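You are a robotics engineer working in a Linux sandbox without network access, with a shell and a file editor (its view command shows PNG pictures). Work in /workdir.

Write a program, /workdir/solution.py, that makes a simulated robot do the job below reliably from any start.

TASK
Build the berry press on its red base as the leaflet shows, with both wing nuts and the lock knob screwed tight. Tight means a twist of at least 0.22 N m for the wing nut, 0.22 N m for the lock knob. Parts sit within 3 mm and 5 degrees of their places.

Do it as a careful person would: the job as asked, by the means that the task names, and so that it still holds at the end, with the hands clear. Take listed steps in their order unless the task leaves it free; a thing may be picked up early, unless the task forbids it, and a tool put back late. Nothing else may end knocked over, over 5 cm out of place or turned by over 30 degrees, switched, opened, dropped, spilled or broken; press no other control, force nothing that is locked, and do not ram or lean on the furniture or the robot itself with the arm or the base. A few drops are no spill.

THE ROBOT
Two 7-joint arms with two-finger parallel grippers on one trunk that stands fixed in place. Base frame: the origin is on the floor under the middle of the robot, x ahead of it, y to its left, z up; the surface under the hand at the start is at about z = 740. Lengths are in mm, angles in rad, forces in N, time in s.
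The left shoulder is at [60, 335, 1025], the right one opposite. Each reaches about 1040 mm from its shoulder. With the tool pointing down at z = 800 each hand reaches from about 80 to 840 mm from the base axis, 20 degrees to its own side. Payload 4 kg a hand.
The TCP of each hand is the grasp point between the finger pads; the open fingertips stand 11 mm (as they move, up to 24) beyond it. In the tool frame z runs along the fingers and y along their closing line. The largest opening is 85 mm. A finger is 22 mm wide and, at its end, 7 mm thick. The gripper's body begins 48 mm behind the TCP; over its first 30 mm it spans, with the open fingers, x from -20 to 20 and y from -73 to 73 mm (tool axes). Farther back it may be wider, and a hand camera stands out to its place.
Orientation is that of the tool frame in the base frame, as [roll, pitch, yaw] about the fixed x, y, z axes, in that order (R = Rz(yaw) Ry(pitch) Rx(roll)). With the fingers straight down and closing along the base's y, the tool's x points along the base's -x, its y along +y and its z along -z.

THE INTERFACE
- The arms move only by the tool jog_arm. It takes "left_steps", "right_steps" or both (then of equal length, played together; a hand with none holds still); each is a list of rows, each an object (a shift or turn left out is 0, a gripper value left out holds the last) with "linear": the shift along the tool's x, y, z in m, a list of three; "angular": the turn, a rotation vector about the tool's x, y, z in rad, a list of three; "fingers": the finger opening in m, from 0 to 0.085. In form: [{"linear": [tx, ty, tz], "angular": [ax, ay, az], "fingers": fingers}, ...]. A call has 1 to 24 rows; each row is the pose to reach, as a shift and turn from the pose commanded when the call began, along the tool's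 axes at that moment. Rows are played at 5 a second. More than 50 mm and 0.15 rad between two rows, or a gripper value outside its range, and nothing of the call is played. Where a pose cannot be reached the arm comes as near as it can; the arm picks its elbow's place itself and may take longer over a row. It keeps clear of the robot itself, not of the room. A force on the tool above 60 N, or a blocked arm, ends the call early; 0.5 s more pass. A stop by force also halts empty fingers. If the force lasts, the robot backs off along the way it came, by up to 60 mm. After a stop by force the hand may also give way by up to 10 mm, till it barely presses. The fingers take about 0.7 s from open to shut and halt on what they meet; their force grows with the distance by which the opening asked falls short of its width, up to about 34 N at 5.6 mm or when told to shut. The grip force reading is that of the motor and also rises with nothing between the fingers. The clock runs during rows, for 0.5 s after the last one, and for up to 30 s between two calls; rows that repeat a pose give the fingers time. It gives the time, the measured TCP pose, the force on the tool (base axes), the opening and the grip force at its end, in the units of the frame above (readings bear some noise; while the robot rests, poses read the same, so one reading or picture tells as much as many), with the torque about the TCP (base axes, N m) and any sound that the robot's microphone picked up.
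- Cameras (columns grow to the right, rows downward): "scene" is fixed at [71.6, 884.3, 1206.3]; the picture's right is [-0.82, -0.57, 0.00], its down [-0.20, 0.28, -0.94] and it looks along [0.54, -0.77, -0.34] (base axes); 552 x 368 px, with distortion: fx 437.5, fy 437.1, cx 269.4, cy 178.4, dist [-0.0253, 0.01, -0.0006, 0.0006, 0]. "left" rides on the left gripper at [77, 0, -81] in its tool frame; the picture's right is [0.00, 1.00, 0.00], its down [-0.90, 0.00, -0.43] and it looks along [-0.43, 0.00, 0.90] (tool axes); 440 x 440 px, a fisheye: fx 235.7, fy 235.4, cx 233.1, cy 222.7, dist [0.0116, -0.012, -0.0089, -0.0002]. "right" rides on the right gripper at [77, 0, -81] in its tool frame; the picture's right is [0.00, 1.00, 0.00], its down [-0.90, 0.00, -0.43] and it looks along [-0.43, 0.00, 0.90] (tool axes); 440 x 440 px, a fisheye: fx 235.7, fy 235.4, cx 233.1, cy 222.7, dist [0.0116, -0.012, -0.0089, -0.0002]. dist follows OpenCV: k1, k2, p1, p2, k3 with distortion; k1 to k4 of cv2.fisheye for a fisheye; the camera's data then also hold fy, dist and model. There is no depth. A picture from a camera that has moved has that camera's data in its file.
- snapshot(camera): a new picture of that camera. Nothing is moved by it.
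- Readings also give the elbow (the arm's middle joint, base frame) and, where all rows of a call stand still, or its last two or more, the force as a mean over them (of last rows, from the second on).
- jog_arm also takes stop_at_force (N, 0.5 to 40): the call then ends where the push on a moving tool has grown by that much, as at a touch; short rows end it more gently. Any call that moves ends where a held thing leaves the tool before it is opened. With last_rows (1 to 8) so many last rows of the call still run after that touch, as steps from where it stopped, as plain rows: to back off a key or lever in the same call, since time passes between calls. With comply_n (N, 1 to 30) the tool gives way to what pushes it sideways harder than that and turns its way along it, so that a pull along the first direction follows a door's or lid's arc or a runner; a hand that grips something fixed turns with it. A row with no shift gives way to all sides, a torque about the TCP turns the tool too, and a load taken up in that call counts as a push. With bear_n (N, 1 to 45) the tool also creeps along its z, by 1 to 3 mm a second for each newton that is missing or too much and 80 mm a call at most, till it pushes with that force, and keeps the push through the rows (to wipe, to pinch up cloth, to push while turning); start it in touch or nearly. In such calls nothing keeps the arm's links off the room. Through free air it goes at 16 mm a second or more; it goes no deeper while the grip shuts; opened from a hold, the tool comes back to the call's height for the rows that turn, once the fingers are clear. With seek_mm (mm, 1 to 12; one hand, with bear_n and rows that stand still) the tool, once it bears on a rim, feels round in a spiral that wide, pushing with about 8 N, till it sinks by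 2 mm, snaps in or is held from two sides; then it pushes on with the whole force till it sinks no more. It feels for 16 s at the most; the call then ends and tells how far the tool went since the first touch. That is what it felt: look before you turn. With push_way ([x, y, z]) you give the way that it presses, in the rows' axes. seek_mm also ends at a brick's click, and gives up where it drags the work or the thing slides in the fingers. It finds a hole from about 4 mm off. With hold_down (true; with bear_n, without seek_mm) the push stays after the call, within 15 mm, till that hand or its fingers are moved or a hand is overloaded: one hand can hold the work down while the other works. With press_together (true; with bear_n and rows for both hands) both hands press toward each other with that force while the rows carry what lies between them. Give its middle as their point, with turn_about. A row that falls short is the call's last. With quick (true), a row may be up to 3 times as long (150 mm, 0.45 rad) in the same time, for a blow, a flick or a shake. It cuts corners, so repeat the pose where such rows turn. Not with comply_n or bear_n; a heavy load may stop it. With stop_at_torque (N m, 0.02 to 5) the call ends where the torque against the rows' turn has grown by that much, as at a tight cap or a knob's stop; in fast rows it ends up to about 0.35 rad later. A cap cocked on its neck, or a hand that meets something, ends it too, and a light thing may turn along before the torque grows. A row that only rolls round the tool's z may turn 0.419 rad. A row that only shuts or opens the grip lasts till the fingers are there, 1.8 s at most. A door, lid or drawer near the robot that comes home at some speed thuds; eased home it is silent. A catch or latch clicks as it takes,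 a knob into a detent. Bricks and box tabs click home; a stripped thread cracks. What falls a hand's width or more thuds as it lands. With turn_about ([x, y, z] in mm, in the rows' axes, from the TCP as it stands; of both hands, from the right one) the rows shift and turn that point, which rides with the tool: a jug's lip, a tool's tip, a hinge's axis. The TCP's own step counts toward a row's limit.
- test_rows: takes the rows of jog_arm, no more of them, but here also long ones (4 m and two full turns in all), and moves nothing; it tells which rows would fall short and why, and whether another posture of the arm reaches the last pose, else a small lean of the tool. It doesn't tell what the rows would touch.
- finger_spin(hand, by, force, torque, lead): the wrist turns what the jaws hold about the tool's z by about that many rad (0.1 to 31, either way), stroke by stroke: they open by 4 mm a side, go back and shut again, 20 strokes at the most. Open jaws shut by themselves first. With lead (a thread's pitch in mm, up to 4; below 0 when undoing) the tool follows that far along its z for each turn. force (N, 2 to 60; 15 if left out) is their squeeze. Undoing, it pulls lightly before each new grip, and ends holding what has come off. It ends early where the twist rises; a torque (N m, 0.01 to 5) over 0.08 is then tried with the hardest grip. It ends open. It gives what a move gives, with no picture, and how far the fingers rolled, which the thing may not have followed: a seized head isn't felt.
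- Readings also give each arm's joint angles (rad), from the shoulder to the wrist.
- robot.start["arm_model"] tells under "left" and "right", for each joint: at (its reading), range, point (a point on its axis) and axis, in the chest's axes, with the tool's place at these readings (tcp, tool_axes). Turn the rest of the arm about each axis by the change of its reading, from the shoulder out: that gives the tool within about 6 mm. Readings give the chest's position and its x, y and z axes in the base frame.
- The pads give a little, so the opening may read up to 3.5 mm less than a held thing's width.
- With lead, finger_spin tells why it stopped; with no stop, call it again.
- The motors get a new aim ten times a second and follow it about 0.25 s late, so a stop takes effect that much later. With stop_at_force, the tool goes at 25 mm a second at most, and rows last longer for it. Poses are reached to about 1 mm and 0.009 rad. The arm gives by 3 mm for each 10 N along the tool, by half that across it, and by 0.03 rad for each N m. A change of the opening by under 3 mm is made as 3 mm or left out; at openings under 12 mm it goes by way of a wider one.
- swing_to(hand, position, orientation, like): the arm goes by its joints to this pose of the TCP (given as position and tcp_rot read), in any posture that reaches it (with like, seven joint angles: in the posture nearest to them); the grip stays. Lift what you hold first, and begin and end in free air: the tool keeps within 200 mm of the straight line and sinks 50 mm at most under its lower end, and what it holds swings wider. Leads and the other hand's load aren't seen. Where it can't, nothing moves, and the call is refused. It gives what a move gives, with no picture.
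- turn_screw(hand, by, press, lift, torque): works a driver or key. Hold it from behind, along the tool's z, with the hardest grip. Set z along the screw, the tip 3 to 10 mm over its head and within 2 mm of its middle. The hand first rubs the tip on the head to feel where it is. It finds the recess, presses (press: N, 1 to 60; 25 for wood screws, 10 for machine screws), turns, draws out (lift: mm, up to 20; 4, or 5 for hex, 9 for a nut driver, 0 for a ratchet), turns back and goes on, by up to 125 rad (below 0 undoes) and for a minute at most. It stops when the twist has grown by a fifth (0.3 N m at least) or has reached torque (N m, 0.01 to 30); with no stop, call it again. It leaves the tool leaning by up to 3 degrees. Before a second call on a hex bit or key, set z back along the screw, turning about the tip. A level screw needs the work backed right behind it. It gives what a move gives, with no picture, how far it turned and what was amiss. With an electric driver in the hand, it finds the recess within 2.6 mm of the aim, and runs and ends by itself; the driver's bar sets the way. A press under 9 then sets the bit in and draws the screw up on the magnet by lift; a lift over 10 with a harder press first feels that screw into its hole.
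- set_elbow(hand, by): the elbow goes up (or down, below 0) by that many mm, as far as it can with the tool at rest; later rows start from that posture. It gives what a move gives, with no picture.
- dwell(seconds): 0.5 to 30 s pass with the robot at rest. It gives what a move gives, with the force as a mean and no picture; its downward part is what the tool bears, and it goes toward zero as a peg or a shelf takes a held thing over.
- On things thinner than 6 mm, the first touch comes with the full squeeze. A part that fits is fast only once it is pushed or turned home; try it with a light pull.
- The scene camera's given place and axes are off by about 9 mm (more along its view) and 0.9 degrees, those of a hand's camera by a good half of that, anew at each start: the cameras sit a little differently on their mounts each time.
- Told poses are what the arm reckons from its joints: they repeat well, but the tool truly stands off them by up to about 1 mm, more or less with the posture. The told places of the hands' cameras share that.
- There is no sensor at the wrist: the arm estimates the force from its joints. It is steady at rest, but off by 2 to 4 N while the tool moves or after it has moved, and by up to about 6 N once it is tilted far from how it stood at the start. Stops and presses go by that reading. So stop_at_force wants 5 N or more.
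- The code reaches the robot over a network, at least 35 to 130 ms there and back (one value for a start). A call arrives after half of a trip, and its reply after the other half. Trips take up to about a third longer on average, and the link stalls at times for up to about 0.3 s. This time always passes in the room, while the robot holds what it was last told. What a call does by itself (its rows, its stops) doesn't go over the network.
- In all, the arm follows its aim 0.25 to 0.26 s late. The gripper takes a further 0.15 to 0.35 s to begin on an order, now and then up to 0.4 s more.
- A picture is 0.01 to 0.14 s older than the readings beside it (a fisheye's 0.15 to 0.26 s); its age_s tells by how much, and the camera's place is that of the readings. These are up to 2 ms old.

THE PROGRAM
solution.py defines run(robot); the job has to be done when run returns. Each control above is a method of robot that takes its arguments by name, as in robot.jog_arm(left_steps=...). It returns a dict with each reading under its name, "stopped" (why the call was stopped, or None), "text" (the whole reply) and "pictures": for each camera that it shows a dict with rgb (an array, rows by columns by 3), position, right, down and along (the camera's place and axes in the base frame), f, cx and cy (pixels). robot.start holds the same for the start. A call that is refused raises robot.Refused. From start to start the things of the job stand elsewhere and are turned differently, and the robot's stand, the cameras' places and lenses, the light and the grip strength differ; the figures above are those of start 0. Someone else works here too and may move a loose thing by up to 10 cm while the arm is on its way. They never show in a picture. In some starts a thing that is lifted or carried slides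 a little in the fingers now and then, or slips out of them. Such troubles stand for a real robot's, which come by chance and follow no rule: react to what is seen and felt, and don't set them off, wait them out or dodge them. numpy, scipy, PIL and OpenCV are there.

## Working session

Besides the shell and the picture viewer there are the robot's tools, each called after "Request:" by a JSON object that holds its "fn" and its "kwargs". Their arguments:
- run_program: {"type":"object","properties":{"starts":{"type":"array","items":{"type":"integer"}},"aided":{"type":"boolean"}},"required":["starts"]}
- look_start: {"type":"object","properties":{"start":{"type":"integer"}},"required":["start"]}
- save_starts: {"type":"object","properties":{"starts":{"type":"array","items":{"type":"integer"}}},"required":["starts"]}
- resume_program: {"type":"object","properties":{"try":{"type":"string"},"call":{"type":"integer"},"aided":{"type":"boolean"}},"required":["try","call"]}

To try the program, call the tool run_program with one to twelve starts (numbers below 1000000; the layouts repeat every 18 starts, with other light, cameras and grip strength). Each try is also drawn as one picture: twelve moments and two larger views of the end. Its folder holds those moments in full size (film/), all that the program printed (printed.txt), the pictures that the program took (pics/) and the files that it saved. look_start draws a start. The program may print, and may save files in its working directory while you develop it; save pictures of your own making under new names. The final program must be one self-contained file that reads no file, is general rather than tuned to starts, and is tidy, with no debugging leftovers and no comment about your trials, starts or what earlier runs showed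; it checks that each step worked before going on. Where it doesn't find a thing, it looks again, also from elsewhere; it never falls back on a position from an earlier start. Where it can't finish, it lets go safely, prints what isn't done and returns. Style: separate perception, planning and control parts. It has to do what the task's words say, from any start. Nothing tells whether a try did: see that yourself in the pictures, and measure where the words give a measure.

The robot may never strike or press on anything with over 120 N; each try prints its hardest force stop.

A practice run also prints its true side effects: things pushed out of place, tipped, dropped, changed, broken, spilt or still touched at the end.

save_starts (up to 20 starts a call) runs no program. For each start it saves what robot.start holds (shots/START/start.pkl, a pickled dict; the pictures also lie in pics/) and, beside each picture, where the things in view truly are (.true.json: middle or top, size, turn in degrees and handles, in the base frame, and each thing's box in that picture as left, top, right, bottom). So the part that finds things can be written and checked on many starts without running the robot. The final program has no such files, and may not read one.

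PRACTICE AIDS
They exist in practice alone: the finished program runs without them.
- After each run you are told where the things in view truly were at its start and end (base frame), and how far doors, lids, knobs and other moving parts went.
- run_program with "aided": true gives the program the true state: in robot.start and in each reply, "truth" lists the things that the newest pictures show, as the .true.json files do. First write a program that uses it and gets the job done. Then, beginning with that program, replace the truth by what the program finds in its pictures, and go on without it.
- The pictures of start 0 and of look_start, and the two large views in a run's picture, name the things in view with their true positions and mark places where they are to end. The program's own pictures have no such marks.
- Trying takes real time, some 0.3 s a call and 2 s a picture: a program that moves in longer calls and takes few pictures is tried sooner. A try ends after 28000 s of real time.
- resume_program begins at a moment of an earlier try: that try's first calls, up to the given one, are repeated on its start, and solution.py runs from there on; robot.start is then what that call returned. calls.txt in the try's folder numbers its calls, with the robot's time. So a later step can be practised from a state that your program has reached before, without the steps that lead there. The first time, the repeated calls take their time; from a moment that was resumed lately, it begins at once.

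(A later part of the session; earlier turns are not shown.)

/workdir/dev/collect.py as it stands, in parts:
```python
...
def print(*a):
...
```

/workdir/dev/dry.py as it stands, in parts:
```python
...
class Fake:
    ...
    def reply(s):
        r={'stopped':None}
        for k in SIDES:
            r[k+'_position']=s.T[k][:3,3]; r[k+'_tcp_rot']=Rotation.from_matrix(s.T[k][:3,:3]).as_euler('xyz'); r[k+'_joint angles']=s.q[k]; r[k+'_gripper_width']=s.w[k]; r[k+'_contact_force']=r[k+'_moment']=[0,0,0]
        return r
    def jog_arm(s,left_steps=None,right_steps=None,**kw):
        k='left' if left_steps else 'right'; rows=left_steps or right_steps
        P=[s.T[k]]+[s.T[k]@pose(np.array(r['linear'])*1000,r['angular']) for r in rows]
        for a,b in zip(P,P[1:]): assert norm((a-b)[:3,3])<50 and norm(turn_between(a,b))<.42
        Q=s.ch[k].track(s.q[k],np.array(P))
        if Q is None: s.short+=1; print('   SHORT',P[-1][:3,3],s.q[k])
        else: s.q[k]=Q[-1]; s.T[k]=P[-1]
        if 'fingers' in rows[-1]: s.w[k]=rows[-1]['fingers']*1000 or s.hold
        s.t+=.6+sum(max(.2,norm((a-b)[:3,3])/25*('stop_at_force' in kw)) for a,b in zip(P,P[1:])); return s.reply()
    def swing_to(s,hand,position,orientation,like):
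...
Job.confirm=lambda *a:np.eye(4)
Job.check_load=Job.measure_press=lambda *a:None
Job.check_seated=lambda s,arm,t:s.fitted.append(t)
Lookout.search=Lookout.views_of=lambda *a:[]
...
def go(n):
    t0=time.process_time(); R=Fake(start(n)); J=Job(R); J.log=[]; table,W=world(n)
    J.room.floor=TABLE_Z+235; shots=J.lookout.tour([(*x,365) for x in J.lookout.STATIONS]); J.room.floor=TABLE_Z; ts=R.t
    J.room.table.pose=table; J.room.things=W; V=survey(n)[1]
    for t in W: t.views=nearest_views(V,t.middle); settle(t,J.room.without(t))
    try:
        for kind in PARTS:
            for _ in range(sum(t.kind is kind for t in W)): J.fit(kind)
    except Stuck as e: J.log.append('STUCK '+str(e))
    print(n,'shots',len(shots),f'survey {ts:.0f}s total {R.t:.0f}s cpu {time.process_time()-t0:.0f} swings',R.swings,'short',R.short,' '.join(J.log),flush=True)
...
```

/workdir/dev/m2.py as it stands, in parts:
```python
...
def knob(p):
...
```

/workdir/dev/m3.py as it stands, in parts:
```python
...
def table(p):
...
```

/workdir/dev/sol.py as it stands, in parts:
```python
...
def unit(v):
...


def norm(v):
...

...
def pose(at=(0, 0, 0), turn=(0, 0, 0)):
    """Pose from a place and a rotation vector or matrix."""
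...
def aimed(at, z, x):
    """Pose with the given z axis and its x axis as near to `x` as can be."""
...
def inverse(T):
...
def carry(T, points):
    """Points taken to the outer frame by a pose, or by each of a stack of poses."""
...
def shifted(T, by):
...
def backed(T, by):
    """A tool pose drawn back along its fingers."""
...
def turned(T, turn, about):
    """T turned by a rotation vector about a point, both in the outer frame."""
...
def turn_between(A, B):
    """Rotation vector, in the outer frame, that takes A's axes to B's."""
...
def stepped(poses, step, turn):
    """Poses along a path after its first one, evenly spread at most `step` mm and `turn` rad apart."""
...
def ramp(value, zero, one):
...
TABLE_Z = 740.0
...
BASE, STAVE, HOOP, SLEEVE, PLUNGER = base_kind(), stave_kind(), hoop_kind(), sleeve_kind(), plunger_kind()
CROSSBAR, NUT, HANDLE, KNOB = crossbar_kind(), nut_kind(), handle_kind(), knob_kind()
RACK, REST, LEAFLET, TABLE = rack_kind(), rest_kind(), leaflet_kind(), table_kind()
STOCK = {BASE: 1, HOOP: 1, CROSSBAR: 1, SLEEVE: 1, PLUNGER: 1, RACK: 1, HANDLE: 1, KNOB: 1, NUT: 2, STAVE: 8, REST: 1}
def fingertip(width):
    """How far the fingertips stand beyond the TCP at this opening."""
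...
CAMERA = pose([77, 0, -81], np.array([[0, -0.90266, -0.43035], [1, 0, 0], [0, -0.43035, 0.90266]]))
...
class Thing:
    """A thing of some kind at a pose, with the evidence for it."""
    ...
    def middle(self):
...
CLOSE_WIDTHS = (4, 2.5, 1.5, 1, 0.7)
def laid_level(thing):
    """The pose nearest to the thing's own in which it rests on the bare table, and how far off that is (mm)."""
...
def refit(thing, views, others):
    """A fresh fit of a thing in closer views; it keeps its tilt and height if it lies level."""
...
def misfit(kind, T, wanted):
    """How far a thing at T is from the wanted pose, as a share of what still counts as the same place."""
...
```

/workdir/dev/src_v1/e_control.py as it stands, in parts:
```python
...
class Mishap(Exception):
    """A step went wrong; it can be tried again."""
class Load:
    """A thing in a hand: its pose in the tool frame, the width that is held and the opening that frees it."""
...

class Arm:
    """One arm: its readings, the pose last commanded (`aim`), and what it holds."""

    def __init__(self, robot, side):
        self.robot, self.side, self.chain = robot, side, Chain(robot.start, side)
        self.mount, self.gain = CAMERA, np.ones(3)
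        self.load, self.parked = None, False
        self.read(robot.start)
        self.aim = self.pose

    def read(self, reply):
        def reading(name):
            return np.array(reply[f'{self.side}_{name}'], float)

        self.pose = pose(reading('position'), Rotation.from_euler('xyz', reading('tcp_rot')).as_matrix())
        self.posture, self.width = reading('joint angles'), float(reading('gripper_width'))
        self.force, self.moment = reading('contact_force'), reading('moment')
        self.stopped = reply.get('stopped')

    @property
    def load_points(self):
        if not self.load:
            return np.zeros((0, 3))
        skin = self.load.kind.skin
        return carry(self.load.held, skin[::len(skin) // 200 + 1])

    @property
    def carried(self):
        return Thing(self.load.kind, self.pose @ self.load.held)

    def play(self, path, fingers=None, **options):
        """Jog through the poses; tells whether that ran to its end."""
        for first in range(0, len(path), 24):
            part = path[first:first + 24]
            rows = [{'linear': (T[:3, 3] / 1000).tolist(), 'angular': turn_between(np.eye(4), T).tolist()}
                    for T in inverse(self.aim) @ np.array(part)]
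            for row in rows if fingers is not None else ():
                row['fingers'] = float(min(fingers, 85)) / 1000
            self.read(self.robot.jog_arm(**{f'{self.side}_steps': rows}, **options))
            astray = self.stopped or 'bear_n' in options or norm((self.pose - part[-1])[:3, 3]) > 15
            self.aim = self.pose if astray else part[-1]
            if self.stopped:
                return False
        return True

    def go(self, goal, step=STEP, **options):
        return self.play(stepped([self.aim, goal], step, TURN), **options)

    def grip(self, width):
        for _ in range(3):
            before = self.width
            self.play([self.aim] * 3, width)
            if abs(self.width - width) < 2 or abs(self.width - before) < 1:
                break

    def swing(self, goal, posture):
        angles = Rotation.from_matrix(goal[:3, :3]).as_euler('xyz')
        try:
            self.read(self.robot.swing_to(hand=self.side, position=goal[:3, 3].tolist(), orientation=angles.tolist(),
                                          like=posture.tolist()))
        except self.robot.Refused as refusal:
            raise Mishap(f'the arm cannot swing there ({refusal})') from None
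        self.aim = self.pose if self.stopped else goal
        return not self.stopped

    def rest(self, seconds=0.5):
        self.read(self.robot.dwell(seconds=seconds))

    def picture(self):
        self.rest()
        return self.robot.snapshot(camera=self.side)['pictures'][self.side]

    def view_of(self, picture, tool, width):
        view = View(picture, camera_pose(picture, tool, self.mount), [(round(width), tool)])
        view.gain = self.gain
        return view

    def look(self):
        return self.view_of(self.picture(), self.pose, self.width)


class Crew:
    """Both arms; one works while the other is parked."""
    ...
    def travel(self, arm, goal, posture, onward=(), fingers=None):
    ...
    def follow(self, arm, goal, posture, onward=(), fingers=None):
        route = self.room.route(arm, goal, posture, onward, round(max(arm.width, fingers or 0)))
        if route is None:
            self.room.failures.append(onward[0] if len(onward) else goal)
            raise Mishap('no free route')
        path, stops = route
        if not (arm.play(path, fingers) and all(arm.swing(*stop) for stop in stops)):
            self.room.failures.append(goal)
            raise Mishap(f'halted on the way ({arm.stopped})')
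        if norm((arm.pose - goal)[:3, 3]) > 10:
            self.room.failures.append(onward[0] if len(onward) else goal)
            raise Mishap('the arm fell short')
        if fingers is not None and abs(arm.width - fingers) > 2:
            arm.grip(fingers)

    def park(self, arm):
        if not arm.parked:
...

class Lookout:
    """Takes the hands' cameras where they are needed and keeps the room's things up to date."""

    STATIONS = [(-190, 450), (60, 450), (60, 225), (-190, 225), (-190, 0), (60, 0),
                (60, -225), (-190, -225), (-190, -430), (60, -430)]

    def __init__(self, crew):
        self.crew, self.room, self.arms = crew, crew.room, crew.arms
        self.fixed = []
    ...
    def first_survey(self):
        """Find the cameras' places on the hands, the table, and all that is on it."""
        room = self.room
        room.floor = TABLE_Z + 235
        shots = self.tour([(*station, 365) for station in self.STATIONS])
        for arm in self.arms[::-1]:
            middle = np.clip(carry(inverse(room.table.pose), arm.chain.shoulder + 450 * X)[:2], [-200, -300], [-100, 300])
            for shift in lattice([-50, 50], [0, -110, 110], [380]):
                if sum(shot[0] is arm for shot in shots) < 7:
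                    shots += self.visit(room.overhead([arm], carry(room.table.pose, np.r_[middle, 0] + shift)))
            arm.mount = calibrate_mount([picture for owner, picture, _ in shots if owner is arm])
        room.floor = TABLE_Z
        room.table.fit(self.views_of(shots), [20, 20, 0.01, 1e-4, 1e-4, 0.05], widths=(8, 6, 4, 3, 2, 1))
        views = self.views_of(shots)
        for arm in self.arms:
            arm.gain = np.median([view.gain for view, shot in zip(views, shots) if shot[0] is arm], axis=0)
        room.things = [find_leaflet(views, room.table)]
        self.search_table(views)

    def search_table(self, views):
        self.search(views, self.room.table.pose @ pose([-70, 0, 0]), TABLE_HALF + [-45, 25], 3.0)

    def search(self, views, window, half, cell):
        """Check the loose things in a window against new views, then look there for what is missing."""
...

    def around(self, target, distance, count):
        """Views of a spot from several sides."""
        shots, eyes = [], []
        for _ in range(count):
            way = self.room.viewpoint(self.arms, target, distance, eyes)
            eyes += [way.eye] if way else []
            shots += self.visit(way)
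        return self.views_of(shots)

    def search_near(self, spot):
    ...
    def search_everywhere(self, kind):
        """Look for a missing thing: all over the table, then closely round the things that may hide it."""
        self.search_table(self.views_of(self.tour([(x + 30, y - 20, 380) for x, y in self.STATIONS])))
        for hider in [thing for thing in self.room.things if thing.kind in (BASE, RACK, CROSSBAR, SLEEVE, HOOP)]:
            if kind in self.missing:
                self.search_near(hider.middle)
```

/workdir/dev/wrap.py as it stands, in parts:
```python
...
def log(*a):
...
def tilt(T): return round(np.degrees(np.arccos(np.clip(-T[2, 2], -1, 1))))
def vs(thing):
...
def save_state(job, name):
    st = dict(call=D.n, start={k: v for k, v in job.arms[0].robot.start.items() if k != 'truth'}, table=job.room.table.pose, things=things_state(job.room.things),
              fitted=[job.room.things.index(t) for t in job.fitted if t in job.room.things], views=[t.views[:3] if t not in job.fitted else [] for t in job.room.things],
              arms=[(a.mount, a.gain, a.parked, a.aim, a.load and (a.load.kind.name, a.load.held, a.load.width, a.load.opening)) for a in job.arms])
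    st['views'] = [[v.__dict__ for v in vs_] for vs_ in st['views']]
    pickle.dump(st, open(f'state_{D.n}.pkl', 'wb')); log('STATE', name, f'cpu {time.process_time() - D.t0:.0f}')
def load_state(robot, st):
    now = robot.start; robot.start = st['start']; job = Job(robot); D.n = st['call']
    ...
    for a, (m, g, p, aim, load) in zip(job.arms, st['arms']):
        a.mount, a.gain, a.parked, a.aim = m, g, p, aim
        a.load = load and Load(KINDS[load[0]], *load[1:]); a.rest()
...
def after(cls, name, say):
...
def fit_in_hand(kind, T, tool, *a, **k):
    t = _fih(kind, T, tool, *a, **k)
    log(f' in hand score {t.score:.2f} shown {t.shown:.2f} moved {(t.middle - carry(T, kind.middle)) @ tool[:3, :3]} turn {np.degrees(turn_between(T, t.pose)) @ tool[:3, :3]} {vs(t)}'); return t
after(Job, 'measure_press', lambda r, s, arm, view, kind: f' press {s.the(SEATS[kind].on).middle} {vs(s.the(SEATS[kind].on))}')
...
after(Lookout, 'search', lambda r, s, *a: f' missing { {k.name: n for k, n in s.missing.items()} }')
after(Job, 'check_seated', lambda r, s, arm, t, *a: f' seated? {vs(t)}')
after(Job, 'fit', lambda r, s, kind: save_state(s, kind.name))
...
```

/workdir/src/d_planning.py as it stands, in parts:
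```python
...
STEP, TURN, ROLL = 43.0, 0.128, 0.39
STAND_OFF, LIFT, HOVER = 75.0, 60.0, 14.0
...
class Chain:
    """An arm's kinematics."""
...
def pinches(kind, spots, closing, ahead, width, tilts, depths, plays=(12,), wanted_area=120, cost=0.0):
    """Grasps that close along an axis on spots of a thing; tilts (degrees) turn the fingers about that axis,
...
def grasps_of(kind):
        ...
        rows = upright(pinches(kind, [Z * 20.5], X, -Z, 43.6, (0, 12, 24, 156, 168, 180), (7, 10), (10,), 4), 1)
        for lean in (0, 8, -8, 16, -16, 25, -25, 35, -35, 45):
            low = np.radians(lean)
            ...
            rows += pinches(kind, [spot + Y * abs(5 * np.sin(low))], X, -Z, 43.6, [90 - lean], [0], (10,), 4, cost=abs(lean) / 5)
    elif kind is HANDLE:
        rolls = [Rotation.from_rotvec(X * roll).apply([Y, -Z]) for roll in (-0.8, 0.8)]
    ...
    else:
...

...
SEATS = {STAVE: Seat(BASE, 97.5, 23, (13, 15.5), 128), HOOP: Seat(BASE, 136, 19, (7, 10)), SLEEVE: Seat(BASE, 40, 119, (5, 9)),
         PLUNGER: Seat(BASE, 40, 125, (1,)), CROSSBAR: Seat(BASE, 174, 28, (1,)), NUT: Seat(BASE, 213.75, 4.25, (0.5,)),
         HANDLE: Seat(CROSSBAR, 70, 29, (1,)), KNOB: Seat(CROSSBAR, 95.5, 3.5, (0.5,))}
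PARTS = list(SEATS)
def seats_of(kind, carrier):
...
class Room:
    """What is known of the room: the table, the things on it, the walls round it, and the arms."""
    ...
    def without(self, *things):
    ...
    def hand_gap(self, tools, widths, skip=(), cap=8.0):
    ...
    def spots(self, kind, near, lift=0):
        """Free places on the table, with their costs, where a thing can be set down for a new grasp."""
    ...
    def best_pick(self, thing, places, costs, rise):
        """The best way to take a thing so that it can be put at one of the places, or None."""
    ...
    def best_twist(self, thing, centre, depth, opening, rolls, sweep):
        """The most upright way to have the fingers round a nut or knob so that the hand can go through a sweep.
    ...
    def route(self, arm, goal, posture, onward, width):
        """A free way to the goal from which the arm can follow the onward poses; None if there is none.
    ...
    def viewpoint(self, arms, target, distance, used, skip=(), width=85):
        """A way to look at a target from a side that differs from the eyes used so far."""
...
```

```bash
cd /workdir; python3 - <<'EOF'
p='/workdir/src/d_planning.py'; s=open(p).read()
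a=s.index("        for lean in (0, 8, -8"); b=s.index("    elif kind is HANDLE:")
s=s[:a]+'''        for lean in (0, 8, -8, 16, -16, 25, -25, 35):
            spot = Y * (8.5 - 11 * abs(np.sin(np.radians(lean)))) + Z * (20.5 - 5 * np.sign(lean))
            rows += pinches(kind, [spot], X, -Z, 43.6, [90 - lean], [0], (10,), 4, cost=abs(lean) / 5)
'''+s[b:]
open(p,'w').write(s)

p='/workdir/src/e_control.py'; s=open(p).read()
a=s.index("class Arm:"); b=s.index("    def rest(self")
s=s[:a]+'''class Arm:
    """One arm: its readings, its camera, and what it holds. Moves start from the measured pose."""

    def __init__(self, robot, side):
        self.robot, self.side, self.chain = robot, side, Chain(robot.start, side)
        self.mount, self.gain = CAMERA, np.ones(3)
        self.load, self.parked = None, False
        self.read(robot.start)

    def read(self, reply):
        def reading(name):
            return np.array(reply[f'{self.side}_{name}'], float)

        self.pose = pose(reading('position'), Rotation.from_euler('xyz', reading('tcp_rot')).as_matrix())
        self.posture, self.width = reading('joint angles'), float(reading('gripper_width'))
        self.force, self.moment = reading('contact_force'), reading('moment')
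        self.stopped = reply.get('stopped')

    @property
    def load_points(self):
        if not self.load:
            return np.zeros((0, 3))
        skin = self.load.kind.skin
        return carry(self.load.held, skin[::len(skin) // 200 + 1])

    @property
    def carried(self):
        return Thing(self.load.kind, self.pose @ self.load.held)

    @property
    def holds(self):
        return bool(self.load) and self.width > 0.4 * self.load.width

    def jog(self, moves, fingers=None, **options):
        """One call of rows, given as poses in the tool frame; tells whether it ran to its end."""
        rows = [{'linear': (T[:3, 3] / 1000).tolist(), 'angular': turn_between(np.eye(4), T).tolist()} for T in moves]
        for row in rows if fingers is not None else ():
            row['fingers'] = float(min(fingers, 85)) / 1000
        try:
            self.read(self.robot.jog_arm(**{f'{self.side}_steps': rows}, **options))
        except self.robot.Refused as refusal:
            raise Mishap(f'the move was refused ({refusal})') from None
        return not self.stopped

    def play(self, path, fingers=None, **options):
        """Jog through the poses; tells whether the hand got to the last one."""
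        for part in np.array_split(path, (len(path) + 23) // 24) if len(path) else ():
            if not self.jog(inverse(self.pose) @ part, fingers, **options):
                return False
            if norm((self.pose - part[-1])[:3, 3]) > 6.5:
                return False
        return True

    def go(self, goal, step=STEP, **options):
        return self.play(stepped([self.pose, goal], step, TURN), **options)

    def roll(self, angle, step=ROLL, **options):
        """Turn the hand about its fingers' axis."""
        angles = np.linspace(0, angle, int(abs(angle) / step) + 2)[1:]
        return self.jog([pose(turn=Z * a) for a in angles], **options)

    def grip(self, width):
        for _ in range(3):
            before = self.width
            self.jog([np.eye(4)] * 2, width)
            if abs(self.width - width) < 2 or abs(self.width - before) < 1:
                break

    def seek(self, radius):
        """Press the load down and feel round for the hole that it belongs in."""
        self.jog([np.eye(4)] * 3, bear_n=8, seek_mm=radius, push_way=(-Z @ self.pose[:3, :3]).tolist())

    def swing(self, goal, posture):
        R = goal[:3, :3]
        angles = [np.arctan2(R[2, 1], R[2, 2]), np.arctan2(-R[2, 0], np.hypot(R[0, 0], R[1, 0])), np.arctan2(R[1, 0], R[0, 0])]
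        try:
            self.read(self.robot.swing_to(hand=self.side, position=goal[:3, 3].tolist(), orientation=[float(a) for a in angles],
                                          like=posture.tolist()))
        except self.robot.Refused as refusal:
            raise Mishap(f'the arm cannot swing there ({refusal})') from None
        return not self.stopped

'''+s[b:]
a=s.index("        route = self.room.route("); b=s.index("class Lookout:")
s=s[:a]+'''        route = self.room.route(arm, goal, posture, onward, round(max(arm.width, fingers or 0)))
        if route is None or not (arm.play(route[0], fingers) and all(arm.swing(*stop) for stop in route[1])):
            if not arm.load or route is None or arm.holds:
                self.room.failures.append(onward[0] if len(onward) else goal)
            raise Mishap('no free route' if route is None else f'halted on the way ({arm.stopped})')
        if fingers is not None and abs(arm.width - fingers) > 2:
            arm.grip(fingers)

    def park(self, arm):
        if not arm.parked:
            self.follow(arm, *self.room.homes[arm])
            arm.parked = True


'''+s[b:]
s=s.replace('''        self.search_table(views)

    def search_table''','''        self.search_table(views)
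        self.search_hiders(set(self.missing) - {REST})
        for bar in [thing for thing in room.things if thing.kind is CROSSBAR and REST in self.missing]:
            room.things.append(Thing(REST, aimed(np.r_[bar.middle[:2], TABLE_Z], Z, bar.pose[:3, 0])))

    def search_table''')
s=s.replace('''        for hider in [thing for thing in self.room.things if thing.kind in (BASE, RACK, CROSSBAR, SLEEVE, HOOP)]:
            if kind in self.missing:
                self.search_near(hider.middle)
''','''        self.search_hiders({kind})

    def search_hiders(self, kinds):
        for kind in (BASE, RACK, HOOP, CROSSBAR, SLEEVE, PLUNGER):
            for hider in [thing for thing in self.room.without(*self.fixed) if thing.kind is kind and kinds & set(self.missing)]:
                self.search_near(hider.middle)
''')
open(p,'w').write(s)
EOF
cat > src/f_job.py <<'EOF'


# ======================================================================================
# Control: taking parts up, putting them in, and screwing them tight
# ======================================================================================

NUT_DOWN, KNOB_DOWN = 8.75, 7.0
TIGHT = 0.42


class Stuck(Exception):
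    """The job cannot go on."""


class Fitter:
    """The hands' skills. Each checks its outcome and raises Mishap where that is not as it should be."""

    def __init__(self, robot):
        self.crew = Crew(robot)
        self.room, self.arms = self.crew.room, self.crew.arms
        self.lookout = Lookout(self.crew)
        self.fitted = self.lookout.fixed
        self.lost_at = None

    def the(self, kind):
        return next((thing for thing in self.room.things if thing.kind is kind), None)

    def free_seats(self, kind):
        """The free seats for a kind of part, and a cost that has the far ones filled first."""
        seats = seats_of(kind, self.the(SEATS[kind].on))
        taken = [thing.pose[:3, 3] for thing in self.fitted if thing.kind is kind]
        seats = np.array([seat for seat in seats if all(norm(seat[:2, 3] - at[:2]) > 20 for at in taken)])
        return seats, (norm(seats[:, :2, 3]).max() - norm(seats[:, :2, 3])) / 200

    def lose(self, thing):
        self.room.things = self.room.without(thing)
        self.lost_at = thing.middle

    def confirm(self, arm, thing):
        """Fit a thing anew from where the hand is; tells how it has to be moved to match."""
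        fresh = refit(thing, [arm.look()], self.room.without(thing))
        if fresh.score < 0.4:
            self.lose(thing)
            raise Mishap(f'the {thing.kind.name} is not where it was')
        change = fresh.pose @ inverse(thing.pose)
        thing.pose, thing.views = fresh.pose, fresh.views
        return change

    def approach(self, way, closed):
        """Bring the fingers round or behind a thing, as it is seen from close by."""
        arm, thing = way.arm, way.thing
        end = shifted(way.tool, way.slide)
        self.crew.travel(arm, backed(way.tool, STAND_OFF), way.posture, [way.tool, end, shifted(end, LIFT * Z)], way.opening)
        change = self.confirm(arm, thing)
        tool = shifted(way.tool, carry(change, thing.middle) - thing.middle) if thing.kind.round or not closed else change @ way.tool
        if self.room.hand_gap(np.array([tool, tool]), [way.width, way.opening], [thing]).min() < -0.5:
            raise Mishap(f'the {thing.kind.name} needs another grasp')
        arm.go(backed(tool, 45))
        arm.go(backed(tool, 6), stop_at_force=12) and arm.go(tool, 3, stop_at_force=12)
        self.lose(thing)
        if norm((arm.pose - tool)[:3, 3]) > 3:
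            self.room.failures.append(way.tool)
            raise Mishap(f'something is in the way at the {thing.kind.name}')
        return tool

    def shove(self, way):
        """Push a thing along the table, and find it again."""
        arm = way.arm
        self.approach(way, False)
        arm.go(shifted(arm.pose, way.slide), 10, stop_at_force=14)
        arm.go(shifted(arm.pose, 6 * Z - 6 * unit(way.slide)), 8)
        self.room.failures.append(way.tool)
        self.lost_at = self.lost_at + way.slide / 2
        self.recover()

    def fetch(self, pick):
        """Take a thing up and see how it lies in the hand."""
        arm, thing = pick.arm, pick.thing
        level = laid_level(thing)[1] < 0.5
        self.approach(pick, True)
        arm.grip(0)
        if abs(arm.width - pick.width) > 3.5:
            self.room.failures.append(pick.tool)
            arm.grip(pick.opening)
            raise Mishap(f'the grasp of the {thing.kind.name} failed')
        arm.load = Load(thing.kind, inverse(pick.tool) @ pick.body, pick.width, pick.opening)
        free = shifted(arm.pose, pick.slide + 3 * Z)
        path = stepped([arm.pose, shifted(arm.pose, 3 * Z), free, shifted(free, 12 * Z)], 5, TURN)
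        if not (arm.play(path, stop_at_force=25) and arm.go(shifted(free, LIFT * Z), 25)):
            arm.rest(1)
            if arm.holds:
                self.room.failures.append(pick.tool)
                arm.grip(pick.opening)
                arm.load = None
            raise Mishap(f'the {thing.kind.name} did not come up')
        self.check_load(arm, arm.look(), 1.2 if level else 2.5)
        self.lost_at = None

    def check_load(self, arm, view, doubt=0.4):
        """Measure how the held thing lies in the hand."""
        load = arm.load
        if not arm.holds:
            raise Mishap(f'the {load.kind.name} has slipped out')
        pinch = carry(arm.pose, Z * (fingertip(load.width) - 7))
        thing = fit_in_hand(load.kind, arm.carried.pose, arm.pose, pinch, view, self.room.things, doubt)
        if thing.support > 0.3:
            load.held = inverse(arm.pose) @ thing.pose

    def release(self, arm):
        """Let go, and draw the hand back; gives the thing as it was left."""
        thing, opening = arm.carried, arm.load.opening
        arm.load = None
        arm.grip(opening)
        self.room.things.append(thing)
        arm.go(backed(arm.pose, 24), 8, stop_at_force=15)
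        arm.go(backed(arm.pose, STAND_OFF - 24))
        return thing

    def set_down(self, arm):
        """Put the held thing on a free spot of the table."""
        load = arm.load
        near = self.free_seats(load.kind)[0][0, :3, 3]
        for lift in (0, 5, 15):
            ways = self.room.ways(load.kind, *self.room.spots(load.kind, near, lift), load.grasp, LIFT, [arm])
            if ways:
                break
        else:
            raise Stuck(f'there is no place for the {load.kind.name}')
        way = ways[0]
        self.crew.travel(arm, shifted(way.tool, 25 * Z), way.posture, [way.tool, backed(way.tool, STAND_OFF)])
        self.check_load(arm, arm.look())
        tool = way.body @ inverse(load.held)
        arm.go(shifted(tool, 8 * Z), 15, stop_at_force=9) and arm.go(shifted(tool, -0.3 * Z), 1.5, stop_at_force=6)
        thing = self.release(arm)
        thing.pose = shifted(way.body, -Z * lift)
        self.confirm(arm, thing)

    def measure_press(self, arm, view, kind):
        """Fit anew the part of the press that this kind of part goes on; gives its pose as this arm now has it."""
        carrier = self.the(SEATS[kind].on)
        others = self.room.without(carrier) + ([arm.carried] if arm.load else [])
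        fresh = Thing(carrier.kind, carrier.pose).fit([view], [2, 2, 0.6, 0.002, 0.002, 0.01], others, CLOSE_WIDTHS[1:])
        if fresh.support < 0.3:
            return carrier.pose
        level = aimed(np.r_[fresh.pose[:2, 3], carrier.pose[2, 3]], Z, fresh.pose[:3, 0])
        change = level @ inverse(carrier.pose)
        for thing in [self.the(BASE), *self.fitted]:
            thing.pose = change @ thing.pose
        return fresh.pose

    def deliver(self, arm):
        """Bring the held part to a seat and put it in; tells whether there was a way to."""
        load, kind = arm.load, arm.load.kind
        seat, carrier = SEATS[kind], self.the(SEATS[kind].on)
        places, costs, rise = seat.places(*self.free_seats(kind))
        ways = self.room.ways(kind, places, costs, load.grasp, rise, [arm])
        if not ways:
            return False
        way = ways[0]
        release = way.body[2, 3] - carrier.pose[2, 3] - seat.height
        home = inverse(carrier.pose) @ shifted(way.body, -Z * release)
        hover = shifted(way.tool, Z * (seat.clear - release))
        self.crew.travel(arm, hover, way.posture, [way.tool, backed(way.tool, STAND_OFF)])
        if seat.clear > seat.entry + HOVER:
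            self.check_load(arm, arm.look())
            arm.go(shifted(carrier.pose @ home, Z * (seat.entry + HOVER)) @ inverse(load.held), stop_at_force=9)
        if not any(self.insert(arm, home, release, radius) for radius in (4, 6, 8)):
            self.room.failures.append(way.tool)
            raise Mishap(f'the {kind.name} does not go in')
        thing = self.release(arm)
        thing.pose = carrier.pose @ home
        self.check_seated(arm, thing)
        self.fitted.append(thing)
        return True

    def insert(self, arm, home, release, radius):
        """One try at lowering the load into its seat, feeling round so far; it is lifted out again if that fails."""
        load, seat = arm.load, SEATS[arm.load.kind]
        view = arm.look()
        self.check_load(arm, view)
        goal = self.measure_press(arm, view, load.kind) @ home

        def tool_at(height):
            return shifted(goal, Z * height) @ inverse(load.held)

        def height():
            return (arm.carried.pose - goal)[2, 3]

        arm.go(tool_at(seat.entry + 7), 8)
        if arm.go(tool_at(max(seat.entry - 6, release)), 2, stop_at_force=10) and height() > release + 1:
            arm.go(tool_at(release), 4, stop_at_force=10)
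        if height() > release + 1.5 and arm.holds:
            arm.seek(radius)
        self.check_load(arm, arm.look())
        foot = carry(arm.carried.pose, load.kind.corners)
        foot = foot[foot[:, 2] < foot[:, 2].min() + 3.5].mean(0)
        if height() < release + 2 and (load.kind is not STAVE or norm((foot - goal[:3, 3])[:2]) < 6):
            return True
        arm.go(shifted(arm.pose, Z * (seat.entry + HOVER - height())), 10)
        return False

    def check_seated(self, arm, thing):
        """See that a part sits where it should, from more sides if the first look leaves a doubt."""
        views, others = [arm.look()], self.room.without(thing)
        for more in (2, 0):
            fresh = fit_on_seat(thing.kind, thing.pose, views, others)
            if fresh.support > 0.42 and misfit(thing.kind, fresh.pose, thing.pose) < 1:
                return fresh
            views += self.lookout.around(thing.middle, 230, more, [thing])
        if fresh.support > 0.42:
            thing.pose, thing.views = fresh.pose, views
        else:
            self.lose(thing)
        raise Mishap(f'the {thing.kind.name} is not seated')

    def screw_nut(self, nut):
        """Run a wing nut down its stud with the open fingers as a fork, half a turn a stroke, and tighten it."""
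        base, opening, window, play = self.the(BASE), 25, 1.95, 0.72
        centre = carry(inverse(base.pose), nut.pose[:3, 3]) * [1, 1, 0] + Z * (SEATS[NUT].height - NUT_DOWN + 15)
        way = self.room.best_twist(nut, carry(base.pose, centre), 7.5, opening, np.arange(8) * np.pi / 4,
                                   lambda T: [T @ pose(turn=Z * a) for a in (0, window, 0, -window)])
        if way is None:
            raise Mishap('the wing nut is out of reach')
        arm, place = way.arm, inverse(base.pose) @ way.tool
        above = backed(way.tool, 40)
        self.crew.travel(arm, above, way.posture, [way.tool @ pose(turn=Z * a) for a in (0, window, 0, -window)], opening)
        view = arm.look()
        tool = self.measure_press(arm, view, NUT) @ place
        wings = fit_on_seat(NUT, nut.pose, [view], self.room.without(nut)).pose[:3, 0] @ tool[:3, :3]
        start = (np.arctan2(wings[1], wings[0]) + window) % np.pi - window
        for stroke in range(30):
            arm.roll(start - turn_between(tool, arm.pose) @ tool[:3, 2])
            down = tool @ pose(turn=Z * start)
            arm.go(backed(down, 36))
            if not arm.go(down, 10, stop_at_force=12):
                arm.go(backed(arm.pose, 30), 10)
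                raise Mishap('the fingers do not get round the wing nut')
            done = not arm.roll(window - start, 0.25, stop_at_torque=0.25)
            arm.rest()
            log(f'  stroke {stroke} M {arm.moment @ tool[:3, 2]:.2f} F {arm.force} w {arm.width} roll {turn_between(tool, arm.pose) @ tool[:3, 2]:.2f} {arm.stopped}')
            if done:
                for _ in range(14):
                    arm.roll(0.05)
                    arm.rest()
                    log(f'  tight M {arm.moment @ tool[:3, 2]:.2f} F {arm.force} w {arm.width} roll {turn_between(tool, arm.pose) @ tool[:3, 2]:.2f} {D.reply["text"][-60:]}')
            arm.roll(-0.3)
            arm.go(backed(arm.pose, 36))
            arm.look()
            log('  nut', vs(nut))
            if done:
                break
            start = window - play - np.pi
        nut.pose = shifted(nut.pose, -Z * NUT_DOWN)

    def screw_knob(self, knob):
        """Turn the lock knob down its stud, stroke by stroke, and tighten it."""
        bar, opening, window = self.the(CROSSBAR), 40, 0.9
        centre = Z * (SEATS[KNOB].height - KNOB_DOWN + 23)

        def sweep(T, angles=(0, -window, 0, window)):
            return [turned(T, -Z * a, carry(bar.pose, centre)) for a in angles]

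        way = self.room.best_twist(knob, carry(bar.pose, centre), 13, opening, (0, np.pi), sweep)
        if way is None:
            raise Mishap('the lock knob is out of reach')
        arm, place = way.arm, inverse(bar.pose) @ way.tool
        self.crew.travel(arm, backed(way.tool, 45), way.posture, sweep(way.tool), opening)
        tool = self.measure_press(arm, arm.look(), KNOB) @ place
        if not arm.go(tool, 10, stop_at_force=12):
            raise Mishap('the fingers do not get round the lock knob')
        for stroke in range(30):
            arm.play(stepped([arm.pose, *sweep(tool, [0, -window])], STEP, TURN))
            arm.grip(0)
            done = not arm.play(sweep(tool, np.linspace(-window, window, 16)[1:]), stop_at_torque=0.25)
            arm.rest()
            log(f'  stroke {stroke} M {arm.moment[2]:.2f} F {arm.force} w {arm.width} roll {turn_between(tool, arm.pose)[2]:.2f} {arm.stopped}')
            for _ in range(14 * done):
                arm.play(sweep(arm.pose, [0.05]))
                arm.rest()
                log(f'  tight M {arm.moment[2]:.2f} F {arm.force} w {arm.width} roll {turn_between(tool, arm.pose)[2]:.2f} {D.reply["text"][-60:]}')
            arm.grip(opening)
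            arm.look()
            log('  knob', vs(knob))
            if done:
                break
        arm.go(backed(arm.pose, 50), 15)
        knob.pose = shifted(knob.pose, -Z * KNOB_DOWN)

    def recover(self):
        """Bring the hands into free air after a mishap, and look for what was lost."""
        for arm in self.arms:
            if arm.load:
                arm.rest(1)
            if arm.load and not arm.holds:
                self.lost_at, arm.load = arm.carried.middle, None
            if not arm.parked and not arm.load and self.lost_at is not None and arm.pose[2, 3] < TABLE_Z + 150:
                arm.go(backed(arm.pose, 20), 8, stop_at_force=20) and arm.go(backed(arm.pose, 45))
        if self.lost_at is not None and not any(arm.load for arm in self.arms):
            spot, self.lost_at = self.lost_at, None
            self.lookout.search_near(spot)


# ======================================================================================
# The job
# ======================================================================================

ATTEMPTS = 12


class Job(Fitter):
    """Builds the press part by part, in the leaflet's order."""

    def loose(self, kind):
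        """The loose parts of a kind: first those on top of others, then those that the growing press would hem in."""
        base = self.the(BASE)
        return sorted((thing for thing in self.room.without(*self.fitted) if thing.kind is kind),
                      key=lambda thing: self.urgency(thing, base), reverse=True)

    @staticmethod
    def urgency(thing, base):
        top = carry(thing.pose, thing.kind.corners)[:, 2].max() - TABLE_Z
        return 4 * ramp(norm((thing.middle - base.pose[:3, 3])[:2]), 230, 140) + ramp(top, 14, 60)

    def choose(self, kind):
        """The best pick of a part of this kind: straight to a seat if that can be done, else to a free spot."""
        seats, costs = self.free_seats(kind)
        targets = [SEATS[kind].places(seats, costs), (*self.room.spots(kind, seats[0, :3, 3]), LIFT)]
        best = None
        for thing in self.loose(kind):
            bonus = self.urgency(thing, self.the(BASE))
            for direct, places in zip((True, False), targets):
                if best is None or best.cost + bonus > (3 if direct else 4.5):
                    pick = self.room.best_pick(thing, *places)
                    if pick:
                        pick.direct = direct
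                        pick.cost += -bonus if direct else 1.5 + 4 * (abs(thing.pose[2, 2]) > 0.95) - min(places[1]) - bonus
                        best = pick if best is None or pick.cost < best.cost else best
        return best

    def make_way(self, kind):
        """Where no part of a kind can be taken: look for missing ones, or push one to a better place."""
        shove = next(filter(None, map(self.room.best_shove, self.loose(kind))), None)
        if shove:
            self.shove(shove)
        elif kind in self.lookout.missing:
            self.lookout.search_everywhere(kind)
        else:
            self.room.failures.clear()
            for thing in self.loose(kind)[:1]:
                self.lookout.search_near(thing.middle)

    def attempt(self, step, *arguments):
        """Repeat a step until it tells that it is done."""
        for _ in range(ATTEMPTS):
            try:
                if step(*arguments):
                    return True
            except Mishap:
                self.recover()
        return False

    def advance(self, kind):
        """Bring a part of this kind one move nearer to its seat; tells whether it is there now."""
        arm = next((arm for arm in self.arms if arm.load), None)
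        if arm is None:
            pick = self.choose(kind)
            if pick is None:
                return self.make_way(kind)
            self.fetch(pick)
            arm = pick.arm
            if not pick.direct:
                return self.set_down(arm)
        return self.deliver(arm) or self.set_down(arm)

    def fit(self, kind):
        if not self.attempt(self.advance, kind):
            raise Stuck(f'a {kind.name} could not be fitted')
        if kind is NUT:
            self.attempt(lambda: self.screw_nut(self.fitted[-1]) or True)
        if kind is KNOB:
            self.attempt(lambda: self.screw_knob(self.fitted[-1]) or True)

    def build(self):
        self.lookout.first_survey()
        if self.the(BASE) is None:
            self.lookout.search_everywhere(BASE)
        if self.the(BASE) is None:
            raise Stuck('the base was not found')
        for kind in PARTS:
            while sum(thing.kind is kind for thing in self.fitted) < STOCK[kind]:
                self.fit(kind)


def run(robot):
    cv2.setNumThreads(1)
    job = Job(robot)
    try:
        job.build()
    except Stuck as reason:
        print(reason)
EOF
python3 - <<'EOF'
p='/workdir/src/e_control.py'; s=open(p).read()
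s=s.replace('''    def around(self, target, distance, count):''','''    def around(self, target, distance, count, skip=()):''').replace("self.room.viewpoint(self.arms, target, distance, eyes)","self.room.viewpoint(self.arms, target, distance, eyes, skip)")
open(p,'w').write(s)
p='/workdir/dev/wrap.py'; s=open(p).read()
s=s.replace("a.parked, a.aim, a.load","a.parked, None, a.load").replace("a.mount, a.gain, a.parked, a.aim = m, g, p, aim","a.mount, a.gain, a.parked = m, g, p")
s=s.replace("log(f' in hand score {t.score:.2f}","log(f' in hand support {t.support:.2f}")
s=s.replace("after(Job, 'check_seated', lambda r, s, arm, t, *a: f' seated? {vs(t)}')","""_fos = fit_on_seat
def fit_on_seat(kind, T, views, others):
    t = _fos(kind, T, views, others); log(f' on seat support {t.support:.2f} shown {t.shown:.2f} views {len(views)} misfit {misfit(kind, t.pose, T):.2f} moved {t.middle - carry(T, kind.middle)} {vs(t)}'); return t
before(Job, 'shove', lambda s, p: f'SHOVE {p.thing.kind.name} at {p.thing.middle} {p.arm.side} tilt {tilt(p.tool)} slide {p.slide}')
after(Room, 'best_twist', lambda p, *a: f'TWIST {p and (p.arm.side, tilt(p.tool), p.posture)}')
after(Arm, 'seek', lambda r, s, radius: f' SEEK {radius} {(s.stopped or "")[30:60]}')""")
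open(p,'w').write(s)
p='/workdir/dev/dry.py'; s=open(p).read()
s=s.replace("Job.check_load=Job.measure_press=lambda *a:None","Job.check_load=lambda *a:None\nJob.measure_press=lambda s,arm,view,kind:s.the(SEATS[kind].on).pose")
s=s.replace("Job.check_seated=lambda s,arm,t:s.fitted.append(t)","""Job.check_seated=lambda s,arm,t:None
sol.log=lambda *a:None; sol.vs=lambda *a:''; sol.fit_on_seat=lambda k,T,*a:Thing(k,T)
class D: reply={'text':''}
sol.D=D
obt=Room.best_twist
def bt(s,thing,*a):
    w=obt(s,thing,*a); s.log.append(f'TW{w and w.arm.side[0]}{w and tilt(w.tool)}'); return w
Room.best_twist=bt
osh=Job.shove
def sh(s,p):
    s.log.append(f'SHOVE{p.thing.kind.name[-4:]}{p.thing.middle[:2].round()}{p.slide[:2].round()}t{tilt(p.tool)}'); osh(s,p); p.thing.pose=shifted(p.thing.pose,p.slide-unit(p.slide)*10); s.room.things.append(p.thing)
Job.shove=sh
oi=Mishap.__init__
def mi(s,m): CUR[0].log.append('!'+m[:22].replace(' ','_')); oi(s,m)
Mishap.__init__=mi; CUR=[0]""")
s=s.replace("J.log=[];","J.log=J.room.log=[]; CUR[0]=J;")
s=s.replace("s.t+=.6+sum(","s.n=getattr(s,'n',0)+1 if 'stop_at_torque' in kw else getattr(s,'n',0)\n        if 'stop_at_torque' in kw and s.n%3==0: return dict(s.reply(),stopped='torque')\n        s.t+=.6+sum(")
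s=s.replace("r[k+'_contact_force']=r[k+'_moment']=[0,0,0]","r[k+'_contact_force']=r[k+'_moment']=[0,0,0]")
open(p,'w').write(s)
EOF
dev/all.sh dry.py 2>&1 | uniq -c | sed 's/stave://g; s/w36\///g; s/\/c[-0-9.]*//g' | cut -c1-420
```

```text
      1    SHORT [ 635.1    23.49 1083.89] [ 0.29  1.02 -0.74  0.37  0.43  1.81  1.39]
      1 0 shots 10 survey 40s total 829s cpu 33 swings 5 short 1 l52>38 l20>70 l20>20 l64>30 l38>52 l38>52 l10/slide20>80T l10/w12>10 SHOVEtave[823. 217.][-38.  92.]t34 !no_free_route SHOVEtave[789. 300.][  0. 130.]t20 SHOVEtave[789. 420.][-85.  85.]t20 l20>70T r10/w12>10 hoop:r12/w19>12 leeve:r12/w5>12 unger:r24/w31>24 ssbar:r12/w10>12 g nut:r0/w44>90 TWl0 g nut:r0/w44>90 TWr4 andle:r24/w23>24  knob:l12/w30>12 TWl12
      1    SHORT [ 631.89   24.11 1083.89] [ 0.43  0.94  0.13  0.43 -0.32  1.78  1.57]
      1 1 shots 9 survey 36s total 726s cpu 45 swings 8 short 1 r52>38 l19>70 l20>70 l30>60 l38>52 l20>70T l10/w12>10 l30>60T r20/w12>20 l20>70T l30/w12>30 hoop:l0/w19>0 leeve:r12/w5>12 unger:r24/w31>24 ssbar:r25/w10>24 g nut:r0/w44>90 TWNoneNone !the_wing_nut_is_out_of TWNoneNone !the_wing_nut_is_out_of TWNoneNone !the_wing_nut_is_out_of TWNoneNone !the_wing_nut_is_out_of TWNoneNone !the_wing_nut_is_out_of TWNoneNon
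      1    SHORT [ 630.14   31.4  1083.89] [ 0.23  1.   -0.89  0.46  0.53  1.78  1.35]
      1 2 shots 10 survey 40s total 806s cpu 34 swings 24 short 1 r20>70 r20>70 r30>60 l30>60 l30>60 l38>52 l20>70T r10/w12>10 SHOVEtave[831. 390.][-92.  92.]t34 l30>60T l10/w12>10 hoop:l0/w19>0 leeve:r12/w5>12 unger:r12/w31>12 ssbar:r15/w10>12 g nut:r0/w44>90 TWl0 g nut:r0/w44>90 TWr0 andle:r24/w23>24  knob:l12/w30>12 TWl12
      1 3 shots 10 survey 37s total 595s cpu 95 swings 19 short 0 r30>60 r30>60 r30/slide40>60 l20>70 l20>70 l38>52 SHOVEtave[739. -47.][-37. -15.]t20 SHOVEtave[712. -59.][15. 37.]t49 SHOVEtave[659. 135.][-70.   0.]t1 r55>38T r10/w12>10 SHOVEtave[723. -31.][-28.  28.]t20 STUCK a stave could not be fitted
      1 5 shots 10 survey 38s total 776s cpu 40 swings 15 short 0 r20>70 l10>80 l30>60 l28>52 l20>70T l20>20 l52>38 l20>70T r0/w12>0 l20>70T l10/w12>10 hoop:l0/w19>0 leeve:r0/w5>0 unger:r0/w31>0 ssbar:r12/w10>12 g nut:r0/w44>90 TWr12 g nut:r0/w44>90 TWr0 andle:r12/w23>12  knob:l12/w30>12 TWr4
      4    SHORT [ 659.71  -50.14 1034.98] [ 0.59  1.    0.37  0.3  -0.11  1.83 -1.42]
      1    SHORT [ 654.07  -41.41 1083.89] [ 0.59  1.    0.37  0.3  -0.11  1.83 -1.42]
      1 6 shots 10 survey 36s total 725s cpu 40 swings 14 short 5 l20>20 l3>70 l44>38 l30>60 r38>52 l38>52T r10/w12>10 r43>38T r30/w12>30 l21>70T l30/w12>30 hoop:l12/w19>12 leeve:r12/w5>12 unger:r12/w31>12 ssbar:r3/w10>12 g nut:r0/w44>90 TWNoneNone !the_wing_nut_is_out_of TWNoneNone !the_wing_nut_is_out_of TWNoneNone !the_wing_nut_is_out_of TWNoneNone !the_wing_nut_is_out_of TWNoneNone !the_wing_nut_is_out_of TWNoneN
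      1 7 shots 10 survey 45s total 773s cpu 33 swings 14 short 0 r38>52 l22>60 l25>70 l20/w12>70 r30>60 r60>30 l38>52T l10/w12>10 l30>60T l20/w12>20 hoop:l0/w19>0 leeve:r12/w5>12 unger:r12/w31>12 ssbar:r24/w10>24 g nut:r0/w44>90 TWl0 g nut:r0/w44>90 TWr4 SHOVEndle[ 814. -185.][-130.    0.]t20 andle:r24/w23>24  knob:l12/w30>12 TWl8
      5    SHORT [ 675.37   72.05 1034.98] [ 0.28  1.   -0.11  0.31 -0.11  1.8   1.37]
      1    SHORT [ 677.05   82.31 1083.89] [ 0.28  1.   -0.11  0.31 -0.11  1.8   1.37]
      1 8 shots 9 survey 37s total 896s cpu 33 swings 24 short 6 l38>52 l10>10 l20>20 r20>70 l30>60 l20>70 l30>60T l10/w12>10 SHOVEtave[842. -83.][-46. -19.]t34 SHOVEtave[805. -98.][  -0. -130.]t34 SHOVEtave[ 805. -218.][-42. -42.]t20 SHOVEtave[ 769. -254.][-120.  -50.]t20 r20/slide20>70T r20/w12>20 hoop:l0/w19>0 leeve:l24/w5>24 unger:r36/w31>36 ssbar:r24/w10>24 g nut:r0/w44>90 TWl4 g nut:r0/w44>90 TWr8 andle:l24/w23
      4    SHORT [ 675.08   78.28 1034.98] [ 0.23  1.03 -0.46  0.28  0.19  1.82  1.37]
      1    SHORT [ 677.27   88.45 1083.89] [ 0.23  1.03 -0.46  0.28  0.19  1.82  1.37]
      1 9 shots 10 survey 39s total 665s cpu 45 swings 5 short 5 r30>60 l20>20 l30>60 l38>52 l30>60 l38>52T l10/w12>10 l22>70T l20/w12>20 hoop:l0/w19>0 leeve:l24/w5>24 unger:r24/w31>24 ssbar:l12/w10>12 g nut:r0/w44>90 TWNoneNone !the_wing_nut_is_out_of TWNoneNone !the_wing_nut_is_out_of TWNoneNone !the_wing_nut_is_out_of TWNoneNone !the_wing_nut_is_out_of TWNoneNone !the_wing_nut_is_out_of TWNoneNone !the_wing_nut_is
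      1 10 shots 9 survey 35s total 756s cpu 36 swings 19 short 0 r30>60 r40/w12>40 r20>70 r52>38 r38>52 r10>80T r0/w12>0 r33>60T r0/w12>0 SHOVEtave[ 907. -381.][-92.  92.]t49 r38>52T r10>10 hoop:r0/w19>0 leeve:r0/w5>0 unger:r0/w31>0 ssbar:r30/w14>60 g nut:r0/w44>90 TWr0 g nut:r0/w44>90 TWr0 andle:r0/w23>0  knob:r12/w30>12 TWr0
      5    SHORT [ 685.18  -88.15 1034.98] [ 0.45  1.01 -0.08  0.27  0.28  1.82 -1.37]
      1    SHORT [ 679.11  -79.7  1083.89] [ 0.45  1.01 -0.08  0.27  0.28  1.82 -1.37]
      1 11 shots 10 survey 36s total 812s cpu 38 swings 4 short 6 l30>60 l35>30 l30>60 r30>60 r30>60 l20>70T r10/w12>10 l20>70T r20/w12>20 l26>70T r30/w12>30 hoop:r0/w19>0 leeve:r12/w5>12 unger:r12/w31>12 ssbar:r12/w10>12 g nut:r0/w44>90 TWr4 g nut:r0/w44>90 TWl12 andle:r36/w23>36  knob:l24/w30>24 TWr12
      1 12 shots 10 survey 38s total 617s cpu 53 swings 21 short 0 l25>60 l52>38 l30>60 l10>90T l10/w12 !no_free_route l10/w12>10 l38>52 l41>52 SHOVEtave[712. 212.][40.  0.]t34 SHOVEtave[742. 212.][-46.  19.]t34 SHOVEtave[705. 227.][46. 19.]t20 SHOVEtave[742. 242.][-50.   0.]t20 SHOVEtave[702. 242.][40.  0.]t49 SHOVEtave[732. 242.][-40.   0.]t34 SHOVEtave[702. 242.][40.  0.]t1 SHOVEtave[732. 242.][-40.   0.]t34 SHOVE
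      1 14 shots 10 survey 38s total 854s cpu 32 swings 15 short 0 r20>70 r30>60 l0>90 l20>70 l30>60 l38>52T r10/w12>10 l20>70T r0/w12>0 r38>52T r20/w12>20 hoop:r0/w19>0 leeve:r0/w5>0 unger:r12/w31>12 ssbar:l15/w14>75 g nut:r0/w44>90 TWr0 SHOVE nut[786. -96.][ -50. -120.]t20 g nut:r0/w44>90 TWl8 andle:r12/w23>12  knob:l24/w30>24 TWr8
      1    SHORT [ 629.65   31.5  1083.89] [ 0.34  0.92 -0.26  0.48 -0.    1.74  1.5 ]
      1 15 shots 9 survey 35s total 747s cpu 24 swings 14 short 1 l20/w12>20 l10/slide20>80 l20>70 l38>52 l30>60 l38>52 l38>52T r20>20 hoop:r12/w19>12 leeve:r24/w5>24 unger:r12/w31>12 ssbar:r14/w10>12 g nut:r0/w44>90 TWl0 g nut:l16/w44>16T g nut:r0/w44>90 TWr0 andle:r12/w23>12T andle:r24/w23>24  knob:l12/w30>12 TWl12
      1 16 shots 9 survey 31s total 840s cpu 54 swings 15 short 0 l30>60 l52>38 l20>70 l38>52 l30>60T l0/w12>0 l20>70T l10>10 l20>70T l0/w12>0 l30>60T l0/w12>0 hoop:l0/w19>0 leeve:l0/w5>0 unger:l36/w31>36 ssbar:l9/w10>36 g nut:l16/w44>16T g nut:l0/w44>90 TWl0 SHOVE nut[865. 129.][-130.    0.]t34 g nut:l8/w44>8T g nut:l0/w44>90 TWl0 andle:l0/w23>0  knob:l0/w30>0 TWl0
      1 17 shots 10 survey 37s total 747s cpu 42 swings 10 short 0 r30>60 l10>80 l36>52 l30>60 l60>30 l10>80T r0/w12>0 r38>52 l20>70T l0/w12>0 hoop:l0/w19>0 leeve:r0/w5>0 unger:r12/w31>12 ssbar:r0/w10>0 g nut:r0/w44>90 TWr0 g nut:r0/w44>90 TWl0 andle:r36/w23>36  knob:l12/w30>12 TWl4
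```

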